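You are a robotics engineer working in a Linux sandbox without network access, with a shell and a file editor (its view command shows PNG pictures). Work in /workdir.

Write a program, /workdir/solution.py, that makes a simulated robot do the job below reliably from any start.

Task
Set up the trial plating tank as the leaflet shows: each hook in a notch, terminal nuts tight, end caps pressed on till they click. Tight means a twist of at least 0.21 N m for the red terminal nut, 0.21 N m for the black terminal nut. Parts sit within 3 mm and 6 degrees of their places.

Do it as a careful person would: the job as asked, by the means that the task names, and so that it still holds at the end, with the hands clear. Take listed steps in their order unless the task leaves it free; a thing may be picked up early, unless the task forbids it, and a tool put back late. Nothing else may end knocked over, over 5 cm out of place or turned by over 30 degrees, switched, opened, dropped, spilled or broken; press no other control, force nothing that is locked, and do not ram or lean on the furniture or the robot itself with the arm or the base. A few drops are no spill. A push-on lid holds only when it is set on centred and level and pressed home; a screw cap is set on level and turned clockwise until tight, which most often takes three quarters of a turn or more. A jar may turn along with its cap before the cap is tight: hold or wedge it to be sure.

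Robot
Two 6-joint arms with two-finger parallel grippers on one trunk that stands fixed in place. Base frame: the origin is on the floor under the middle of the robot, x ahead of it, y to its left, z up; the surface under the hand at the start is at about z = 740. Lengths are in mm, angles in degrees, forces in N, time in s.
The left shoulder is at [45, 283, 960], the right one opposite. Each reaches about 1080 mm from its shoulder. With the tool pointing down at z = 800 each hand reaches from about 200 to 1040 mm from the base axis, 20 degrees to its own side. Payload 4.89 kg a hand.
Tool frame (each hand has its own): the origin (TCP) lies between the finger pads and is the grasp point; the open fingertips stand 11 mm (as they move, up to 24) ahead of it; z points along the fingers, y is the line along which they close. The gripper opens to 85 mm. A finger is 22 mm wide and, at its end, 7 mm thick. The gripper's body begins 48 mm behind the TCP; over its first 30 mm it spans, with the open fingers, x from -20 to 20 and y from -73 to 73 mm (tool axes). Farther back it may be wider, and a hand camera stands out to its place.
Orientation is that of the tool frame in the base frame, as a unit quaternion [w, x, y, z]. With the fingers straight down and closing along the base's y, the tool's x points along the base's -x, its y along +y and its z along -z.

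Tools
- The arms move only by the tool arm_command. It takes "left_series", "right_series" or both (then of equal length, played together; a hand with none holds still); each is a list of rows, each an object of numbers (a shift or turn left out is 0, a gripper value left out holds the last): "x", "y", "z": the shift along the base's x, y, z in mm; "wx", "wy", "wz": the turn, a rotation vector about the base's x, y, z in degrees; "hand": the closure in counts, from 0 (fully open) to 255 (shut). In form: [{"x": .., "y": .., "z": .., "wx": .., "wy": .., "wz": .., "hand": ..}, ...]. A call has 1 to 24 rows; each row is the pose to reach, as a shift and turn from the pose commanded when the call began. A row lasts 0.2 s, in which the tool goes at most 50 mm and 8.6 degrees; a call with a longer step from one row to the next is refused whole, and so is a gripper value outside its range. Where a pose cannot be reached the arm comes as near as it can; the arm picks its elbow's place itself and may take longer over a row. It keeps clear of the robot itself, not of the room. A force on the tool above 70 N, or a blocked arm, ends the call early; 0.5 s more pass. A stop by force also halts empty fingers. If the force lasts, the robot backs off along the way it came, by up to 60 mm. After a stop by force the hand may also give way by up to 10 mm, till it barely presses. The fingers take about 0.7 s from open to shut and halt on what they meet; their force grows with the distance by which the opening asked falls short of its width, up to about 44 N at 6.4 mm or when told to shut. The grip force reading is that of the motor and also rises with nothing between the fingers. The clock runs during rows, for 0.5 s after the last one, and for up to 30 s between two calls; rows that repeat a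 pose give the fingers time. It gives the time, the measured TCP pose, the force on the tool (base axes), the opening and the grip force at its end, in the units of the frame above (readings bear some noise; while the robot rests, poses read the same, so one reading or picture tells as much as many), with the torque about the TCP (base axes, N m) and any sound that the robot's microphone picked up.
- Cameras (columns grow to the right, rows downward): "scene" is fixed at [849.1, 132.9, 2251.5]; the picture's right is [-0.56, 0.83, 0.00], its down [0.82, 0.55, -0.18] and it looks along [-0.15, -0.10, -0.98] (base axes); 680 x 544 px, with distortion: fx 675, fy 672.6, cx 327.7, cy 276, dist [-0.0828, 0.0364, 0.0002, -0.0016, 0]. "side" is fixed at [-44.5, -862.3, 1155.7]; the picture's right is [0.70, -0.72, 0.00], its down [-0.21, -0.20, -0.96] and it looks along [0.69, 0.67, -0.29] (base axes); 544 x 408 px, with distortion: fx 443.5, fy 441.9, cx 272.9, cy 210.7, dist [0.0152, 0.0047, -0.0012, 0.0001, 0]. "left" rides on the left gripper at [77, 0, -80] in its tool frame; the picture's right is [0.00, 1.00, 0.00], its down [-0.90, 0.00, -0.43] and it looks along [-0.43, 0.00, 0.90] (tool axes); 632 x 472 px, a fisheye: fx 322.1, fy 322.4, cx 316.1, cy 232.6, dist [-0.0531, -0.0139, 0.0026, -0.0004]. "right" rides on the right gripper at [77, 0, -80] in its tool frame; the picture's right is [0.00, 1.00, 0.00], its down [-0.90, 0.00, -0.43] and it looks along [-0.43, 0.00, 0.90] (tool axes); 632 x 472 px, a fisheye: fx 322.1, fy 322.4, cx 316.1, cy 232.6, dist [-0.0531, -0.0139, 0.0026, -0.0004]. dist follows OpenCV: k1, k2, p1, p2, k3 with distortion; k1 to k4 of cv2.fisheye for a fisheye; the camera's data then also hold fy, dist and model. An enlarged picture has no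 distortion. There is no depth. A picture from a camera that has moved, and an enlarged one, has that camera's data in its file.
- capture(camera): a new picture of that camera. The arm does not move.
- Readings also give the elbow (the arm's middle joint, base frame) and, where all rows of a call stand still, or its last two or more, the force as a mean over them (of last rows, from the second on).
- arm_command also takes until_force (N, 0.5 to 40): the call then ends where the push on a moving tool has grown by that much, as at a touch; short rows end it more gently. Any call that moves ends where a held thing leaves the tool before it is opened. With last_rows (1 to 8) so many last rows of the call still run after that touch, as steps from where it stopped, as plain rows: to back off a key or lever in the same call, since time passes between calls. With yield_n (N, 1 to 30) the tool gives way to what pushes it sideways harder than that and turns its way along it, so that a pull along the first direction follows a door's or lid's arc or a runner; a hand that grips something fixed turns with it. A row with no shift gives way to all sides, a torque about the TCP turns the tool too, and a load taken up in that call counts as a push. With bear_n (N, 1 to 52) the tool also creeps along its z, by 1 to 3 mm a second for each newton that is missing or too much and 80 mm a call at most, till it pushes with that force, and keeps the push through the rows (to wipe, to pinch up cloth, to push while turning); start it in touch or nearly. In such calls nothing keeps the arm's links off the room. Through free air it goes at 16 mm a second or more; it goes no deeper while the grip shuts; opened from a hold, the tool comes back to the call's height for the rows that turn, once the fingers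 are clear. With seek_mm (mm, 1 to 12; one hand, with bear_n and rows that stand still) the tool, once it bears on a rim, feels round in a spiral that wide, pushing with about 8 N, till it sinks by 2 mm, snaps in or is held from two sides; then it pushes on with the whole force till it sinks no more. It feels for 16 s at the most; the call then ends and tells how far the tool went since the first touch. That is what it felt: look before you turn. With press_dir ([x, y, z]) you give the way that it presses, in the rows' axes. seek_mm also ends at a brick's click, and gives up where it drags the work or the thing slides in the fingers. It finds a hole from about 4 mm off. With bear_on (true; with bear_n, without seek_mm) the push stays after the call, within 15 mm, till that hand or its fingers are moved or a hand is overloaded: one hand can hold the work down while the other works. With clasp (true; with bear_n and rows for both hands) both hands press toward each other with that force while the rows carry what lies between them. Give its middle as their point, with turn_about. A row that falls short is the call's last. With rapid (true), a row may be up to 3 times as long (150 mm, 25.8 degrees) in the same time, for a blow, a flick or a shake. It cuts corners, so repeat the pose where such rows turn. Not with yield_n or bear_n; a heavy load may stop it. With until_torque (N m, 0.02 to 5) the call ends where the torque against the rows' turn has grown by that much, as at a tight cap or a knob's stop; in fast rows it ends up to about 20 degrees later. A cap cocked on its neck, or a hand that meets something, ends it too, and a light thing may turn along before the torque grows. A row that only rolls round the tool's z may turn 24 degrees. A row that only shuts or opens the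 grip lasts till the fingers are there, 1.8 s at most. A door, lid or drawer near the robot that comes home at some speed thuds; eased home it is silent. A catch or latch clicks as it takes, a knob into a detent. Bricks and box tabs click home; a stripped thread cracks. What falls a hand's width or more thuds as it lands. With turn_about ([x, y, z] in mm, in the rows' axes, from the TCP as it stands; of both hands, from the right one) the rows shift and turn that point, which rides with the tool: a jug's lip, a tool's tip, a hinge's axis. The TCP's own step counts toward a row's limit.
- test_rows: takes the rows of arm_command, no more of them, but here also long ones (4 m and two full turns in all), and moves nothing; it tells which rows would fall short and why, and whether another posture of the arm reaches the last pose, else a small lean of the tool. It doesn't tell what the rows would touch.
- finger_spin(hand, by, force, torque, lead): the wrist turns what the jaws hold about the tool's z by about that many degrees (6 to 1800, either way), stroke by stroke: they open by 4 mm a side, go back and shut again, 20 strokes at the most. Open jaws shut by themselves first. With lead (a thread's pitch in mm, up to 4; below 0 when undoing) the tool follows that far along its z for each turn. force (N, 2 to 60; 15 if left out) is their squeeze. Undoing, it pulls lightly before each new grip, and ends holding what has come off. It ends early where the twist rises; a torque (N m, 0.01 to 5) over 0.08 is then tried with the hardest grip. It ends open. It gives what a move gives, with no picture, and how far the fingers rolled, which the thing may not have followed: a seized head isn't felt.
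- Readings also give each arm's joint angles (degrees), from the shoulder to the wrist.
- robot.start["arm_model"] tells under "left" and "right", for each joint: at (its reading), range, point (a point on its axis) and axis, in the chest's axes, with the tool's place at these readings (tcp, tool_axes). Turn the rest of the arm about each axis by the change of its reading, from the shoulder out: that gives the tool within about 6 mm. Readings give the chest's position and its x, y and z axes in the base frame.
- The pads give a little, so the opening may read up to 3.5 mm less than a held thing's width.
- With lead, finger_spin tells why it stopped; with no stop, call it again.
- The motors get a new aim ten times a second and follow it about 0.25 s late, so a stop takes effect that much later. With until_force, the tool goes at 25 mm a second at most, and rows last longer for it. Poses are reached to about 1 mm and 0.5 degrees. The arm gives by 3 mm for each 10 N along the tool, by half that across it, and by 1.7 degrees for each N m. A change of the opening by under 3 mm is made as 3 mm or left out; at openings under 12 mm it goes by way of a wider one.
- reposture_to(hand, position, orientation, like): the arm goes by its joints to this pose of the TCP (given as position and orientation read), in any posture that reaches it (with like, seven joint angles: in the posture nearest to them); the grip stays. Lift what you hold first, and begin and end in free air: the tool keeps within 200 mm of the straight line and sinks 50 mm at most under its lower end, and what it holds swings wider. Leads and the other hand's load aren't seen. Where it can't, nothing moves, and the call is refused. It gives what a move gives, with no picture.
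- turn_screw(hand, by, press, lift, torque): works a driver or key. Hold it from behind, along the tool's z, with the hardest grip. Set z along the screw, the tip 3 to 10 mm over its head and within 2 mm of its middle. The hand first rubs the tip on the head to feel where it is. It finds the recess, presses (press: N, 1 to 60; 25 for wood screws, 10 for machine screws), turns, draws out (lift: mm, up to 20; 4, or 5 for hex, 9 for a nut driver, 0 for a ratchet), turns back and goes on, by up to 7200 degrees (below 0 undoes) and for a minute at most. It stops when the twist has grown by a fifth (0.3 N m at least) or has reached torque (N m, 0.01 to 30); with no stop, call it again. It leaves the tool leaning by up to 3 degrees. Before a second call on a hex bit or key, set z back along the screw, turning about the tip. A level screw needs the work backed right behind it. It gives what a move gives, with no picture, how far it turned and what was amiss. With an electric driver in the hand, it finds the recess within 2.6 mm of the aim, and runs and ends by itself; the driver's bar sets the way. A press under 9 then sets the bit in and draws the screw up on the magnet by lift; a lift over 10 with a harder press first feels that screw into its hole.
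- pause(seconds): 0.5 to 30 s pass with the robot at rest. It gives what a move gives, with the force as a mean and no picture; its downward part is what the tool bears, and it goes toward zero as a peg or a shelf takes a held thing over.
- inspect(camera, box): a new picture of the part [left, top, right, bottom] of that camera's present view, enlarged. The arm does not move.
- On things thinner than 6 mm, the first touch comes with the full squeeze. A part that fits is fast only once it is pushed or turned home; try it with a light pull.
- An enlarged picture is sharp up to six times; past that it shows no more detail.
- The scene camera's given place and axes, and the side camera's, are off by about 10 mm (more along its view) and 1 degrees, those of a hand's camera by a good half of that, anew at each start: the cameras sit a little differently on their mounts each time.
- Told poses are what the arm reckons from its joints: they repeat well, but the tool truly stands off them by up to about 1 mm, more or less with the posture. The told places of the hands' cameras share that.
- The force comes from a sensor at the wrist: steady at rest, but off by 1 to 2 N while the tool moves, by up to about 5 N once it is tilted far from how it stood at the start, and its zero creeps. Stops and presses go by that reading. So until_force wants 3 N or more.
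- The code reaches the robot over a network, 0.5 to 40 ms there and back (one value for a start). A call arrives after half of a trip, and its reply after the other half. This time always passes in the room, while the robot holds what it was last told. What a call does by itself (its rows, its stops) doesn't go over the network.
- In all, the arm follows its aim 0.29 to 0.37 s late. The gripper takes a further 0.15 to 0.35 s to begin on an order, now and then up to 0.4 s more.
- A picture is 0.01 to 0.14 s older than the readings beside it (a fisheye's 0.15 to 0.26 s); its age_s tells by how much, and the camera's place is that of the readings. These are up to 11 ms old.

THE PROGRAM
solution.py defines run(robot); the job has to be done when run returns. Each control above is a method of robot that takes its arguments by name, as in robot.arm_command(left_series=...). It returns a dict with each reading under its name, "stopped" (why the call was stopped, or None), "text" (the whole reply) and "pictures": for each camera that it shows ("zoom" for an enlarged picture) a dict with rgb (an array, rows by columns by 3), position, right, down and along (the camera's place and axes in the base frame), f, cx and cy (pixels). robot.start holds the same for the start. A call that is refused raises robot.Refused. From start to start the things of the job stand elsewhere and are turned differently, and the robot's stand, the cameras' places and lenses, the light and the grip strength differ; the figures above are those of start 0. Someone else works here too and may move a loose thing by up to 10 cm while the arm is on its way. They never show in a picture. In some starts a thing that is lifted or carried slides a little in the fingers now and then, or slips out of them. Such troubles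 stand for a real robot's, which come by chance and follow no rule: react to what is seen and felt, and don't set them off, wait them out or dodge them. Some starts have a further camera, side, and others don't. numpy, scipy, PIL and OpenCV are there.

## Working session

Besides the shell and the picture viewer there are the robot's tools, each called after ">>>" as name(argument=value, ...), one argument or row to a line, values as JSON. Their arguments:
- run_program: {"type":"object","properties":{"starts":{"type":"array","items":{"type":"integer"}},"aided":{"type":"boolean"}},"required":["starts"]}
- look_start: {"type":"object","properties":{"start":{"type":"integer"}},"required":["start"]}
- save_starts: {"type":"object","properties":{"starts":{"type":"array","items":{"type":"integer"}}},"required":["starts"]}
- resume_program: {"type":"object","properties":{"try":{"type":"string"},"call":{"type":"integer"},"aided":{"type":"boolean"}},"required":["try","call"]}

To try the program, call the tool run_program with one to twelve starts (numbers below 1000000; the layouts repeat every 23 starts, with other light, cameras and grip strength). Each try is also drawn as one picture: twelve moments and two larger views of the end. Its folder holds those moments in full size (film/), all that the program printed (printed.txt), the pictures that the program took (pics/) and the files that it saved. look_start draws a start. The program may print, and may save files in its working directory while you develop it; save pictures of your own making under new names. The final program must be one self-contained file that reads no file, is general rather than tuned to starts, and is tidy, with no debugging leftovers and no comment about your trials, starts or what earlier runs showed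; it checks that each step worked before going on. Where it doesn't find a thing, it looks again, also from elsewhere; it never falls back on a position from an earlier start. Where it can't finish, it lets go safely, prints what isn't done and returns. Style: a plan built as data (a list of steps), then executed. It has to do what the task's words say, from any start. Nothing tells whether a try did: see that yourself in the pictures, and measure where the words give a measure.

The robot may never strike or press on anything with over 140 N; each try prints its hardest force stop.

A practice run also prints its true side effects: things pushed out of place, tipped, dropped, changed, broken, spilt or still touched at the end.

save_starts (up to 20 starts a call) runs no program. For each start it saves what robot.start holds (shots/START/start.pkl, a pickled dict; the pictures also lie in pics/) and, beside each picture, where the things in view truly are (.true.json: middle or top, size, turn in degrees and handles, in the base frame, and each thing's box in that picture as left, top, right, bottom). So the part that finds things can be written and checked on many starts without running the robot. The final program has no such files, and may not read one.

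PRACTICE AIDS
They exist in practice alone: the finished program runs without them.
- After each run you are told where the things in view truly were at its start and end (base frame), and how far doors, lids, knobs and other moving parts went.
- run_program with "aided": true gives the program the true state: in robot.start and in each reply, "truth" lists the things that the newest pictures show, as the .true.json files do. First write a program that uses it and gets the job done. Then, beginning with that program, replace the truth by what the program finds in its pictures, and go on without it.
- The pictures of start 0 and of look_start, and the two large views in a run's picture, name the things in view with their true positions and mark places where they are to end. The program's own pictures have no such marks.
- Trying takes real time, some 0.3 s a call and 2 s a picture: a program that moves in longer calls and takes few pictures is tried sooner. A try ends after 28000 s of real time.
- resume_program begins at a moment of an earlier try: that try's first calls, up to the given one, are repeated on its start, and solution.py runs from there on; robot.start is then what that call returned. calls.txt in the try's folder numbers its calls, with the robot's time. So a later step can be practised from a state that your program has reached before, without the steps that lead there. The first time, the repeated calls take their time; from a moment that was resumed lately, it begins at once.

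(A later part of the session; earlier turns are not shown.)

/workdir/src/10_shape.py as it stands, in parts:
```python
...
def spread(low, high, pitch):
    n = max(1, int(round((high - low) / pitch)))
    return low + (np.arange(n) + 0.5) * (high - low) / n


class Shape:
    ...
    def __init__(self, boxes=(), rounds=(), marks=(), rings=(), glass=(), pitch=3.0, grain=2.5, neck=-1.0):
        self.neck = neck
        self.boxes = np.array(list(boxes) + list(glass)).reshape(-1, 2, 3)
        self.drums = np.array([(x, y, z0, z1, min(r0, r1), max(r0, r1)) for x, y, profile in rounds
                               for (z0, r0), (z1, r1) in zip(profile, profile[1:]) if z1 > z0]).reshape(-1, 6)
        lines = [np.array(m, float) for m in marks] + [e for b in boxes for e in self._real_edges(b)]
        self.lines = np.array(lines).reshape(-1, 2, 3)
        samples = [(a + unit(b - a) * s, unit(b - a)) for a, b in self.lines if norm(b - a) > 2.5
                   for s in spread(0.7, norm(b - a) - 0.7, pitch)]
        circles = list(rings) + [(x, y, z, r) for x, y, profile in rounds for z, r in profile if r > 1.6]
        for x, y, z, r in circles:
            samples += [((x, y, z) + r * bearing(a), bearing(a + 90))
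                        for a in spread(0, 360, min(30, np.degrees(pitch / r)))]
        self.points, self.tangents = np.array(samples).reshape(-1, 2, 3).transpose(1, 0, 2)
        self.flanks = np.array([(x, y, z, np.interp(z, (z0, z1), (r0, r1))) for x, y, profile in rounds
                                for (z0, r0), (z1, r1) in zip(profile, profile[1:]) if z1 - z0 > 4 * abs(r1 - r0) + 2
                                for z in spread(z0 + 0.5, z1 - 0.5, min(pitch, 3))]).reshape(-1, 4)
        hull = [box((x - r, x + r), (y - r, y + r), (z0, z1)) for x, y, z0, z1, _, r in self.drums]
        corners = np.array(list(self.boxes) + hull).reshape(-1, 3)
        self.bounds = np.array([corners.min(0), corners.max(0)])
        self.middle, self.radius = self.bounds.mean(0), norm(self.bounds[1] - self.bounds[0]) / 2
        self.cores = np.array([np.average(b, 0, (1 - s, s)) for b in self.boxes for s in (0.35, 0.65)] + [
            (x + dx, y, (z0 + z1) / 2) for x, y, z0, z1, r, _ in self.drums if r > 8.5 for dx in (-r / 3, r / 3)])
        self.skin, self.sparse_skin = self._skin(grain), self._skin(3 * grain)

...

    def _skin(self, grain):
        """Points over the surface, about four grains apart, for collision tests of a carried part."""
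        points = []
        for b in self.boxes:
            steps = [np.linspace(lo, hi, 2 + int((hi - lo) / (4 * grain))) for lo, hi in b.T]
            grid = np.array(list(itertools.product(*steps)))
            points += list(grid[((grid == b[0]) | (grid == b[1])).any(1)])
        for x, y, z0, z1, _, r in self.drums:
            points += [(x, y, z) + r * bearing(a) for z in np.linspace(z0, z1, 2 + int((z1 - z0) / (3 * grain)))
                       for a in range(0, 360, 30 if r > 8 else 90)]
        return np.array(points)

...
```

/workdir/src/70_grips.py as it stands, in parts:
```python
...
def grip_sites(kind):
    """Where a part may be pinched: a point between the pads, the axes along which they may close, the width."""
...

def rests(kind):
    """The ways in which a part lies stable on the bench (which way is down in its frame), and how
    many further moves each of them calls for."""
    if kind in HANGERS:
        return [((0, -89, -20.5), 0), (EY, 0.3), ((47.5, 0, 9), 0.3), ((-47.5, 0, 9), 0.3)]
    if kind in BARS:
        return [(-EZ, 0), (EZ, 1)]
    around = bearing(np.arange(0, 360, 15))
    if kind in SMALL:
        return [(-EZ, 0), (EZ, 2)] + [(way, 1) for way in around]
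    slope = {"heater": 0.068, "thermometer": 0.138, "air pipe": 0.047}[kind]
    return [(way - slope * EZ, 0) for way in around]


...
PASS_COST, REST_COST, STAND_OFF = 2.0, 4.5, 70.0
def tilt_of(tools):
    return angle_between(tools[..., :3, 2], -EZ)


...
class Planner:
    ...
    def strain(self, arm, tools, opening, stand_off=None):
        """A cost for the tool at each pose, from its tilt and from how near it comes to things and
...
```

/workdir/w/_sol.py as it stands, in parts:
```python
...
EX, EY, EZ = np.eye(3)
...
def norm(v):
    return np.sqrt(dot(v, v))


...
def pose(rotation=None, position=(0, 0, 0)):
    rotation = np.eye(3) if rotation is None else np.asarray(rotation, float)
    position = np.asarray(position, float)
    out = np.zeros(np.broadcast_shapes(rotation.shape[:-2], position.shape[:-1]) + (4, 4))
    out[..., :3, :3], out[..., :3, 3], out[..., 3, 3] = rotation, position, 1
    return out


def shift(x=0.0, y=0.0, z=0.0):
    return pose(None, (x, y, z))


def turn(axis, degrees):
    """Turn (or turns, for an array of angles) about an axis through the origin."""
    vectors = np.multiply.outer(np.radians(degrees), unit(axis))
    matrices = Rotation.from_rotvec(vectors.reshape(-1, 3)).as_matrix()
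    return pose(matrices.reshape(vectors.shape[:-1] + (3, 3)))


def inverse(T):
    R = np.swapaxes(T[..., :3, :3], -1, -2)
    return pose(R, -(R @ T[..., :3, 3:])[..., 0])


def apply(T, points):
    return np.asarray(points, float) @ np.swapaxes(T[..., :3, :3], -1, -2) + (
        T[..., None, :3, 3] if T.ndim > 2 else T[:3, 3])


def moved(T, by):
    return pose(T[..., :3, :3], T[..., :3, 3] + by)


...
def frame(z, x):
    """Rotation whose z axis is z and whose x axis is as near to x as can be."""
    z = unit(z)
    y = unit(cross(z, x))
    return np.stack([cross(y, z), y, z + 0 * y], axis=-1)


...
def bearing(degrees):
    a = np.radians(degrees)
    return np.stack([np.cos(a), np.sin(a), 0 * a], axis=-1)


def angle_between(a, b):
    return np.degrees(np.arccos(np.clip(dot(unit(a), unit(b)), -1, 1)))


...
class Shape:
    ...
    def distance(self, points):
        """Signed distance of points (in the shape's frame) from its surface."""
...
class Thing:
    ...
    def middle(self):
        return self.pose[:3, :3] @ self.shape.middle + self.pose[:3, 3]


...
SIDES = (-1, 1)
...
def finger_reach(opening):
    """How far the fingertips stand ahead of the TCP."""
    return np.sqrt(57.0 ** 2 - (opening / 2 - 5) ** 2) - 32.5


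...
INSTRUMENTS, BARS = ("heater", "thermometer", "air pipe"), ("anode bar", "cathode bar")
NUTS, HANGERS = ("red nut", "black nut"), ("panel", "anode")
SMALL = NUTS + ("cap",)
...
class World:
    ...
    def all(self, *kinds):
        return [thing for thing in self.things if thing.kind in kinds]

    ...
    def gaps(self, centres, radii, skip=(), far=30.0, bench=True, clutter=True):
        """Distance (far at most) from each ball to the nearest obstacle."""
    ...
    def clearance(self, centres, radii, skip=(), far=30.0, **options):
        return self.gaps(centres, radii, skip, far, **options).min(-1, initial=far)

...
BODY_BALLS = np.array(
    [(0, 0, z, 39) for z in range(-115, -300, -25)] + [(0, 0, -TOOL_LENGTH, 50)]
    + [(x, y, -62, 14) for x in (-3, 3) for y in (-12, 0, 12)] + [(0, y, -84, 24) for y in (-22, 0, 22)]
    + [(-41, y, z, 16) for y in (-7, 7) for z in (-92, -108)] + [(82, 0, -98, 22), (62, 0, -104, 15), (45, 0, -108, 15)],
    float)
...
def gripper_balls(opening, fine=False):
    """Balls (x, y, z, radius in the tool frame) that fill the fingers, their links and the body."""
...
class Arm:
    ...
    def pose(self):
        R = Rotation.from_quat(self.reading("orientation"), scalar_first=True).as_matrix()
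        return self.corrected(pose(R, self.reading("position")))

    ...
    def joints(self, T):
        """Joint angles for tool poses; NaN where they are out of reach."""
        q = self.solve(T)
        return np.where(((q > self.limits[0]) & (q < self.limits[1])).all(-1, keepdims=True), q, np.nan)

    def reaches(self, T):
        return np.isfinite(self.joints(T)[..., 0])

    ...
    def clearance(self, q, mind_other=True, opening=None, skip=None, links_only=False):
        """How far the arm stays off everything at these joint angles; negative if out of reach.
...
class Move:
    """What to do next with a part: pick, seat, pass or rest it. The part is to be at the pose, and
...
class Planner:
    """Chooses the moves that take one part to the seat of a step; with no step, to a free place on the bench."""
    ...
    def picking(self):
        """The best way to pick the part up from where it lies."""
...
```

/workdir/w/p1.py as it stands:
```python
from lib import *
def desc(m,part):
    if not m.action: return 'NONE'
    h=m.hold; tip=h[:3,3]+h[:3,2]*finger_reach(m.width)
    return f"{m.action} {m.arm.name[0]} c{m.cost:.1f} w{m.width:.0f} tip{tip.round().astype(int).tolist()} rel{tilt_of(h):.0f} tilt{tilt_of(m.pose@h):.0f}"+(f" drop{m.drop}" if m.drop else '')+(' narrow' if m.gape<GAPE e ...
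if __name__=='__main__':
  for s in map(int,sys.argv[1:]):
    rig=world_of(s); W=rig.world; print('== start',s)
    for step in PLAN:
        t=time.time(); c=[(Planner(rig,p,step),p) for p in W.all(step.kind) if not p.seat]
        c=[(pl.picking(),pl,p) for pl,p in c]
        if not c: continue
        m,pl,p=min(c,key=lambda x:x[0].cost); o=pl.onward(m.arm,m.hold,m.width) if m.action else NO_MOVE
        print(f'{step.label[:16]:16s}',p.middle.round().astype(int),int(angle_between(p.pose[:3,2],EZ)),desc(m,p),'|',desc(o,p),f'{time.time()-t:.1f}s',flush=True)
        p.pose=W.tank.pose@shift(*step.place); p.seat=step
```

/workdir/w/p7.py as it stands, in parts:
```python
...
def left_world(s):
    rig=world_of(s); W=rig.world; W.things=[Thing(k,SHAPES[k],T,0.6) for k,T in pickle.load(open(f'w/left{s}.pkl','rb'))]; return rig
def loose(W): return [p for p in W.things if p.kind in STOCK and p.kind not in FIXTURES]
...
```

```bash
cd /workdir; export OMP_NUM_THREADS=1 OPENBLAS_NUM_THREADS=1
cat > w/p8.py <<'E'
from p7 import *
import collections
def why(pl,arm,hold,width):
    self=pl; part, tool = self.part, self.part.pose @ hold
    skin, balls = apply(part.pose, part.shape.skin), gripper_balls(width, True)
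    lo=[t for t in loose(self.world) if t is not part]
    axis = np.linspace(0, part.shape.bounds[0, 2], 30)[:, None] * EZ
    holders = [thing for thing in self.world.all("stand", "tank") if (part.kind in INSTRUMENTS or part.seat) and thing.shape.distance(apply(inverse(thing.pose) @ part.pose, axis)).min() < -1.5]
    back, headings = -tool[:3, 2], bearing(np.degrees(np.arctan2(-tool[1, 2], -tool[0, 2])) + np.array([0, 45, -45, 90, -90, 180]))
    ways = [[part.pose[:3, 2] * 125]] if holders else [[70 * EZ], [150 * EZ], [6 * EZ, 130 * back]] + [[rise * EZ, run * way, 70 * EZ] for run in (30, 80, 150) for rise in (5, 22) for way in headings]
    fixed=[part,*lo,*holders]; allowed = np.minimum(self.world.gaps(skin, 0, fixed, bench=False, clutter=False) - 1, 1.5); out=''
    for legs in ways:
        corners = np.cumsum(legs, 0); shifts = np.vstack([np.linspace(a, b, int(norm(b - a) / 5) + 2)[1:] for a, b in zip([0 * EZ, *corners], corners)])
        f=[self.world.clearance(skin + corners[-1], 0, [part], 12) < 10, not arm.reaches(moved(tool, shifts)).all(), (self.world.gaps(skin + shifts[:, None], 0, fixed, 3, bench=False, clutter=False) < allowed).any(), arm.clearance(arm.joints(moved(tool, corners[-1:])), False, width, [part])[0] < 4, self.world.clearance(apply(moved(tool, shifts[::2]), balls[:, :3]), balls[:, 3], [part, *lo], 3, clutter=False).min() < 0.2]
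        out+=''.join(c for c,x in zip('ERPAG',f) if x)+' '
    return out
for s,xy in ((1,(765,-361)),(3,(720,207)),(7,(872,-476)),(12,(795,-484)),(12,(898,393)),(12,(833,-307)),(16,(720,-334))):
    rig=left_world(s); W=rig.world; p=min(loose(W),key=lambda t:norm(t.middle[:2]-xy))
    pl=Planner(rig,p,None); pl.onward=lambda *a:Move(0,'rest'); pl.way_out=lambda *a:(0,None); m=pl.picking()
    print(s,p.kind,desc(m,p),p.pose[:3,2],why(pl,m.arm,m.hold,m.width))
E
python3 w/p8.py
```

```text
1 anode pick r c0.6 w20 tip[0, 5, -18] rel45 tilt4 [-0.65  0.03  0.76] E P P EP EP EP EP EP PG EP EP EP EP EP PG EPAG EPG P EP P EPG EPAG EPG P EP P EPG EPAG EPAG P EP PG EPG EPAG EPAG P EP PG EPG 
3 anode bar pick l c3.8 w13 tip[-66, 0, 4] rel15 tilt15 narrow [ 0.   -0.01  1.  ] EP EP P EPG EPG EP EPG EP EPAG EPG EPG EP EP EP EPAG G EPAG P EPG P EPAG G EPAG P EPG P EPAG G EPAG PG EPG EPG EPAG G EPAG P EPG EP EPAG 
7 anode pick r c0.8 w20 tip[0, -9, 1] rel60 tilt17 [0.28 0.93 0.22] P P P PG PG PG EPAG P EPG PG EPG PG EPG P EPG EPAG PAG RPAG EPAG RPA EPAG EPAG EPG RPAG EPAG RPA EPG ERPAG EPAG RPAG EPAG RPA PAG ERPAG EPAG RPAG EPAG RPA PG 
12 anode pick r c0.5 w20 tip[0, -10, 3] rel75 tilt3 [ 0.86 -0.46  0.21] EP P P P EP P EPG P EPG P EP P EP P EPG P EPG P EPG P EPAG P EP P EP P EPG RPA RPAG PA PG P PAG RPA RPA PA EP P PG 
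12 thermometer pick l c1.0 w32 tip[0, 0, 2] rel0 tilt6 [0.1  0.02 0.99] EP RPA RPA RPA RPA RPA P EP EP RPA RPA RPA P EP EP RPA RPA RPA P RPA EP RPA RPA RPA P RPA EP RPA RPA RPA P RPAG EP RPA RPA RPA P RPA EP 
12 panel pick r c2.4 w2 tip[-6, 10, -53] rel105 tilt38 [-0.95  0.29  0.13] EP P EP EP EP EPAG EP EPAG EPAG EP EP EPAG EP EPAG EPAG EP RA EPAG RA EPAG EPAG EP RA EPAG RA EPAG EPAG ERPA RA EPAG ERPA EPG PAG ERPA RA EPAG ERPA EPG PAG 
16 panel pick r c0.6 w20 tip[0, 10, -30] rel0 tilt0 [ 0.   -0.01  1.  ] P P P EP EPG EPG EPG EPG EPG P EPG EPG EPG EPG EPG EPG PG EPG PG PG EPG EPG PG EPG PG PG EPG PG PG PG PAG PG EPG PG PG PG PG PG EPG 
```

```bash
cd /workdir; export OMP_NUM_THREADS=1 OPENBLAS_NUM_THREADS=1
python3 - <<'E'
import re
f='src/70_grips.py'; s=open(f).read()
s=s.replace('''def rests(kind):''','''@cache
def attitudes():
    """Rotations of a tool that points anywhere from straight down to nearly level."""
    ways = np.array([bearing(a) * np.sin(t) - EZ * np.cos(t) for t in np.radians(np.arange(0.1, 76, 7.5))
                     for a in spread(0, 360, min(360, 9 / np.sin(t)))])
    R = (pose(frame(ways, (0.6, 0.1, 0.8)))[:, None] @ turn(EZ, np.arange(0, 360, 10)))[..., :3, :3].reshape(-1, 3, 3)
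    return R[np.abs(R[:, 2, 1]) < 0.6]


def skewed_grips(part, admits):
    """Holds, widths and costs as from grips, but with the pads askew to the faces that they pinch.
    The part gives way or jams as they shut, so that these serve only to get it out into the open."""
    shape, found = part.shape, [(np.zeros((0, 4, 4)), [], [])]
    skin, R = shape.surface(0.6), part.pose[:3, :3].T @ attitudes()
    for anchor, axes, width in grip_sites(part.kind):
        axes = np.vstack([axes, np.negative(axes)])
        axes = axes[(R[:, :, 1] @ axes.T).argmax(1)]
        skew = angle_between(axes, R[:, :, 1])
        k = np.nonzero(skew < 47)[0]
        k = k[admits(part.pose @ pose(R[k], anchor) @ shift(z=-16), width)]
        near = np.float32(skin - anchor)[norm(skin - anchor) < 40]
        x, y, z = np.float32(R[k]).transpose(2, 0, 1) @ near.T
        faces = [np.abs(axes[k] @ near.T - side * width / 2) < 0.8 for side in SIDES]
        lever = norm(shape.middle - anchor)
        for aside, depth in itertools.product((-6, 0, 6), (1, 4, 7, 11)):
            inside, well_inside = (np.abs(x - aside) < 11) & (z < depth), np.abs(x - aside) < 9
            ends = [np.where(inside, side * y, -99).max(1) for side in SIDES]
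            bite = np.min([np.where(face & well_inside, depth - z, 0).max(1)
                           * (np.where(face & inside, side * y, -99).max(1) > end - 0.5)
                           for side, face, end in zip(SIDES, faces, ends)], 0)
            good = (bite > 3) & (sum(ends) < 70)
            spans = np.ceil(sum(ends)[good] / 3) * 3
            offsets = np.c_[np.full(len(spans), aside), (ends[1] - ends[0])[good] / 2, depth - finger_reach(spans)]
            found.append((pose(R[k[good]], anchor) @ pose(None, offsets), spans, skew[k[good]] / 15 + 8 / bite[good] + lever / 100))
    return tuple(np.concatenate(column) for column in zip(*found))


def rests(kind):''')
open(f,'w').write(s)
f='src/10_shape.py'; s=open(f).read()
s=s.replace('self._skin(','self.surface(').replace('def _skin(','def surface(').replace('about four grains apart, for collision tests of a carried part.','about four grains apart.')
open(f,'w').write(s)
E
cat > w/p6.py <<'E'
from p7 import *
def skewed(pl):
    part,W=pl.part,pl.world
    def admits(T,width):
        b=gripper_balls(width); ok=pl.rig.arms[0].reaches(T)|pl.rig.arms[1].reaches(T)
        ok[ok]=W.clearance(apply(T[ok],b[:,:3]),b[:,3],pl.skip,3,clutter=False)>-12; return ok
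    H,op,co=skewed_grips(part,admits); T=part.pose@H; res=[]
    for o in np.unique(op):
        k=np.nonzero(op==o)[0]; b=gripper_balls(o+6,True)
        k=k[(apply(T[k],b[:,:3])[...,2]-b[:,3]).min(1)>W.top+0.2]
        for arm in pl.rig.arms:
            c=pl.strain(arm,T[k],o+6,-STAND_OFF*T[k,:3,2])
            for j,cc in zip(k[np.isfinite(c)],c[np.isfinite(c)]):
                if min((part.shape.distance(apply(H[j]@shift(z=-bk),b[:,:3]))-b[:,3]).min() for bk in (0,10,25))>1: res.append((cc+co[j],arm,T[j],o,H[j]))
    return len(H),sorted(res,key=lambda r:r[0])
if __name__=='__main__':
  og=sol.grip_sites
  sol.grip_sites=lambda k:og(k)+([((x,0,6),[EZ],12) for x in (-10,10)] if k in HANGERS else [])
  for s in map(int,sys.argv[1:]):
    rig=left_world(s); W=rig.world; allt=list(W.things)
    for p in loose(W):
        if p.kind not in HANGERS+SMALL: continue
        W.things=[t for t in allt if t is p or t.kind not in HANGERS]
        t=time.time(); pl=Planner(rig,p,None); n,r=skewed(pl); txt=''
        for flag in (0,1):
          for c,arm,T,o,H in [x for x in r if (abs(x[4][2,1])>0.7)==flag][:1]:
            tip=H[:3,3]+H[:3,2]*finger_reach(o)
            txt+=f'| c{c:.1f} {arm.name[0]} skew{np.degrees(np.arccos(np.abs(H[:3,1]).max())):.0f} sl{np.degrees(np.arcsin(T[2,1])):.0f} t{tilt_of(T):.0f} w{o:.0f} z{tip[2]:.0f} '
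        print(s,p.kind,p.middle[:2].round().astype(int).tolist(),len(r),txt,f'{time.time()-t:.0f}s',flush=True)
E
(python3 w/p6.py 0 1 2 4 5 6 8 10 11 > w/o1.txt 2>&1 &) ; python3 w/p6.py 12 13 14 15 16 17 18 19 20 22 > w/o2.txt 2>&1; sleep 5; cat w/o1.txt w/o2.txt
```

```text
0 anode [737, -419] 29 | c4.1 r skew13 sl5 t38 w15 z6  1s
0 anode [797, -400] 30 | c4.1 r skew36 sl11 t30 w45 z-42  1s
1 anode [768, -178] 0  0s
1 anode [700, -401] 331 | c3.1 r skew10 sl2 t38 w42 z-46 | c5.9 r skew45 sl-6 t53 w39 z-3  1s
1 anode [765, -361] 5300 | c0.7 r skew3 sl-0 t0 w39 z-55 | c5.1 r skew45 sl27 t30 w42 z-13  6s
2 panel [663, -319] 3011 | c3.1 r skew27 sl19 t38 w33 z-12 | c3.1 r skew20 sl1 t23 w18 z7  4s
2 anode [801, -415] 792 | c3.1 r skew35 sl-15 t30 w27 z-53 | c2.6 r skew8 sl-2 t15 w15 z7  2s
4 anode [720, -237] 504 | c2.3 r skew10 sl3 t30 w24 z5 | c5.4 r skew44 sl5 t60 w45 z-10  2s
5 panel [597, -306] 858 | c3.9 r skew27 sl-25 t30 w27 z3 | c2.9 r skew20 sl20 t23 w18 z10  2s
5 anode [559, -372] 17453 | c1.2 r skew7 sl-6 t8 w24 z-1 | c2.9 l skew19 sl-12 t23 w15 z8  13s
6 anode [1048, -312] 232 | c1.8 r skew4 sl-2 t23 w39 z-39 | c5.3 r skew15 sl26 t45 w15 z8  1s
6 panel [971, -70] 0  0s
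8 anode [743, -199] 3796 | c2.0 r skew13 sl1 t23 w27 z-16 | c2.9 r skew19 sl-21 t23 w18 z9  4s
10 panel [790, -294] 294 | c2.1 r skew14 sl-15 t23 w24 z-17 | c4.9 r skew45 sl-6 t8 w39 z0  1s
11 panel [752, -343] 525 | c3.2 r skew15 sl4 t53 w24 z-1 | c7.6 r skew44 sl-23 t60 w27 z6  1s
11 panel [653, -470] 4614 | c3.0 r skew23 sl-22 t23 w27 z-10 | c2.7 r skew17 sl12 t23 w15 z8  4s
11 cap [775, -271] 7 | c2.3 r skew42 sl0 t0 w18 z10  0s
12 anode [795, -484] 8422 | c0.9 r skew3 sl-2 t15 w24 z-24 | c3.1 r skew21 sl9 t23 w15 z8  7s
12 anode [788, -368] 0  1s
12 panel [833, -307] 2136 | c1.0 r skew2 sl29 t38 w6 z-53 | c3.9 r skew45 sl-22 t23 w24 z-91  2s
12 anode [849, -211] 42 | c2.5 r skew15 sl-12 t15 w45 z-48  1s
13 panel [862, -364] 0  0s
14 panel [898, -276] 1960 | c2.1 r skew17 sl15 t15 w27 z0 | c2.8 r skew14 sl7 t30 w15 z6  2s
15 panel [816, -138] 0  0s
15 panel [750, -211] 1768 | c2.8 r skew2 sl1 t53 w21 z7 | c6.5 r skew44 sl-19 t53 w27 z7  3s
16 panel [720, -334] 14165 | c0.6 r skew3 sl0 t0 w21 z-28  16s
16 anode [826, -219] 0  0s
16 anode [639, -317] 11017 | c1.9 r skew15 sl14 t15 w27 z-21 | c2.8 r skew18 sl-13 t23 w15 z8  8s
17 anode [770, -102] 14 | c5.8 r skew41 sl-26 t30 w39 z-1 | c4.4 r skew22 sl-2 t30 w18 z6  1s
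17 anode [633, -347] 82 | c4.6 r skew26 sl6 t60 w45 z-36 | c5.1 r skew22 sl0 t38 w15 z6  1s
18 panel [625, -353] 9702 | c1.3 r skew6 sl-3 t23 w24 z-14 | c2.9 r skew12 sl-16 t30 w15 z8  7s
19 anode [692, -232] 228 | c3.0 r skew9 sl-9 t30 w24 z3 | c4.3 r skew29 sl-29 t30 w18 z11  1s
20 anode [780, -87] 0  0s
22 panel [844, -327] 1829 | c2.4 r skew18 sl18 t23 w21 z-18 | c3.1 r skew23 sl-22 t23 w18 z10  2s
22 anode [733, -369] 249 | c3.8 r skew32 sl27 t30 w27 z-19 | c3.9 r skew14 sl21 t38 w15 z8  1s
22 red nut [784, -133] 0  0s
```

```bash
cd /workdir; export OMP_NUM_THREADS=1 OPENBLAS_NUM_THREADS=1
cat > w/p9.py <<'E'
from p7 import *
og=sol.grip_sites
sol.grip_sites=lambda k:og(k)+([((x,0,6),[EZ],12) for x in (-10,10)] if k in HANGERS else [])
for s,xy in ((12,(788,-368)),(0,(737,-419)),(17,(633,-347))):
    rig=left_world(s); W=rig.world; p=min(loose(W),key=lambda t:norm(t.middle[:2]-xy)); W.things=[t for t in W.things if t is p or t.kind not in HANGERS]
    rack=W.all('rack')[0]; print(s,'in rack frame',(inverse(rack.pose)@p.pose)[:3,[1,2,3]].T.round(2).tolist())
    H,op,co=skewed_grips(p,lambda T,w:np.ones(len(T),bool)); T=p.pose@H; rows=[]
    for o in np.unique(op):
        k=np.nonzero(op==o)[0]; b=gripper_balls(o+6,True); C=apply(T[k],b[:,:3])
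        g=np.minimum(rack.shape.distance(apply(inverse(rack.pose),C.reshape(-1,3))).reshape(len(k),-1),C[...,2]-W.top)-b[:,3]
        rows+=[(g[i].min(),j,b[g[i].argmin()].round(),np.sort(g[i,:-len(BODY_BALLS)])[0]) for i,j in enumerate(k)]
    rows.sort(key=lambda r:-r[0]); print(len(H))
    for g,j,b,g2 in rows[:6]:
        h=H[j]; tip=h[:3,3]+h[:3,2]*finger_reach(op[j])
        print(f'  gap{g:.1f} fingers{g2:.1f}',b,f'skew{np.degrees(np.arccos(np.abs(h[:3,1]).max())):.0f} sl{np.degrees(np.arcsin(T[j,2,1])):.0f} t{tilt_of(T[j]):.0f} w{op[j]:.0f}',tip.round(),T[j,:3,2],rig.arms[0].reaches(T[j]))
E
python3 w/p9.py; python3 - <<'E'
import cv2,numpy as np
a=cv2.imread('/workdir/runs/018_start20/pics/000_side.png')
import glob
print(glob.glob('/workdir/runs/019_start20/film/*')[:14])
E
```

```text
12 in rack frame [[0.21, -0.01, 0.98], [-0.97, -0.06, 0.21], [3.27, 7.54, 23.35]]
146896
  gap5.7 fingers5.7 [ -8. -38.  13.   4.] skew45 sl4 t68 w63 [  4.  15. -64.] [-0.61 -0.69 -0.38] False
  gap4.4 fingers4.4 [ -8. -28.  18.   4.] skew43 sl13 t68 w42 [  4.   6. -11.] [-0.61 -0.69 -0.38] False
  gap4.4 fingers4.4 [ -8. -40.  12.   4.] skew45 sl4 t68 w66 [  5.  15. -67.] [-0.61 -0.69 -0.38] False
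  gap4.4 fingers4.4 [-13.  61. -76.   8.] skew45 sl4 t68 w42 [  4.   6. -11.] [-0.61 -0.69 -0.38] False
  gap4.4 fingers4.4 [ 13. -48. -84.   8.] skew44 sl-14 t68 w42 [-3.  7. -9.] [ 0.77 -0.52 -0.38] True
  gap4.3 fingers4.3 [ 13.  48. -84.   8.] skew43 sl13 t68 w39 [ 4.  7. -8.] [-0.61 -0.69 -0.38] False
0 in rack frame [[-0.22, -0.02, 0.98], [0.96, 0.18, 0.22], [-3.58, 10.31, 23.4]]
147758
  gap9.8 fingers9.8 [-13. -61. -76.   8.] skew43 sl-5 t68 w42 [ -5.   9. -11.] [ 0.77 -0.52 -0.38] True
  gap9.8 fingers9.8 [-13. -61. -76.   8.] skew34 sl-1 t68 w42 [ -7.   8. -18.] [ 0.67 -0.64 -0.38] True
  gap9.7 fingers9.7 [-13. -61. -76.   8.] skew47 sl4 t68 w42 [ -7.  14. -10.] [ 0.77 -0.52 -0.38] True
  gap9.6 fingers9.6 [-13. -61. -76.   8.] skew39 sl8 t68 w42 [ -9.  13. -18.] [ 0.67 -0.64 -0.38] True
  gap8.6 fingers8.6 [ -8. -29.  17.   4.] skew46 sl5 t60 w45 [ -5.   6. -11.] [ 0.7  -0.51 -0.5 ] True
  gap8.5 fingers8.5 [-8. 28. 18.  4.] skew43 sl-5 t68 w42 [ -5.   6. -11.] [ 0.77 -0.52 -0.38] True
17 in rack frame [[0.17, -0.13, 0.98], [-0.77, 0.6, 0.21], [-73.96, 18.8, 21.45]]
146186
  gap11.6 fingers11.6 [ 13. -45. -27.   8.] skew30 sl2 t68 w30 [ -3.  14. -11.] [-0.87 -0.31 -0.38] True
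  gap10.2 fingers10.7 [  62.    0. -104.   18.] skew20 sl1 t68 w33 [-4.  7. -1.] [-0.81 -0.45 -0.38] True
  gap9.7 fingers12.2 [  0.  22. -84.  27.] skew20 sl1 t68 w30 [-3.  8. -2.] [-0.81 -0.45 -0.38] True
  gap9.6 fingers9.7 [  0.  22. -84.  27.] skew20 sl1 t68 w27 [ -2.  14. -10.] [-0.81 -0.45 -0.38] True
  gap9.4 fingers9.4 [-8. 29. 17.  4.] skew20 sl-1 t60 w45 [ -2.  14. -43.] [-0.74 -0.44 -0.5 ] True
  gap9.4 fingers11.8 [  0.  22. -84.  27.] skew20 sl1 t68 w30 [-3. 11. -5.] [-0.81 -0.45 -0.38] True
['/workdir/runs/019_start20/film/01_9s.png', '/workdir/runs/019_start20/film/07_54s.png', '/workdir/runs/019_start20/film/09_72s.png', '/workdir/runs/019_start20/film/10_78s.png', '/workdir/runs/019_start20/film/06_48s.png', '/workdir/runs/019_start20/film/03_26s.png', '/workdir/runs/019_start20/film/08_60s.png', '/workdir/runs/019_start20/film/00_0s.png', '/workdir/runs/019_start20/film/04_32s.png', '/workdir/runs/019_start20/film/02_15s.png', '/workdir/runs/019_start20/film/05_39s.png', '/workdir/runs/019_start20/film/11_78s.png']
```

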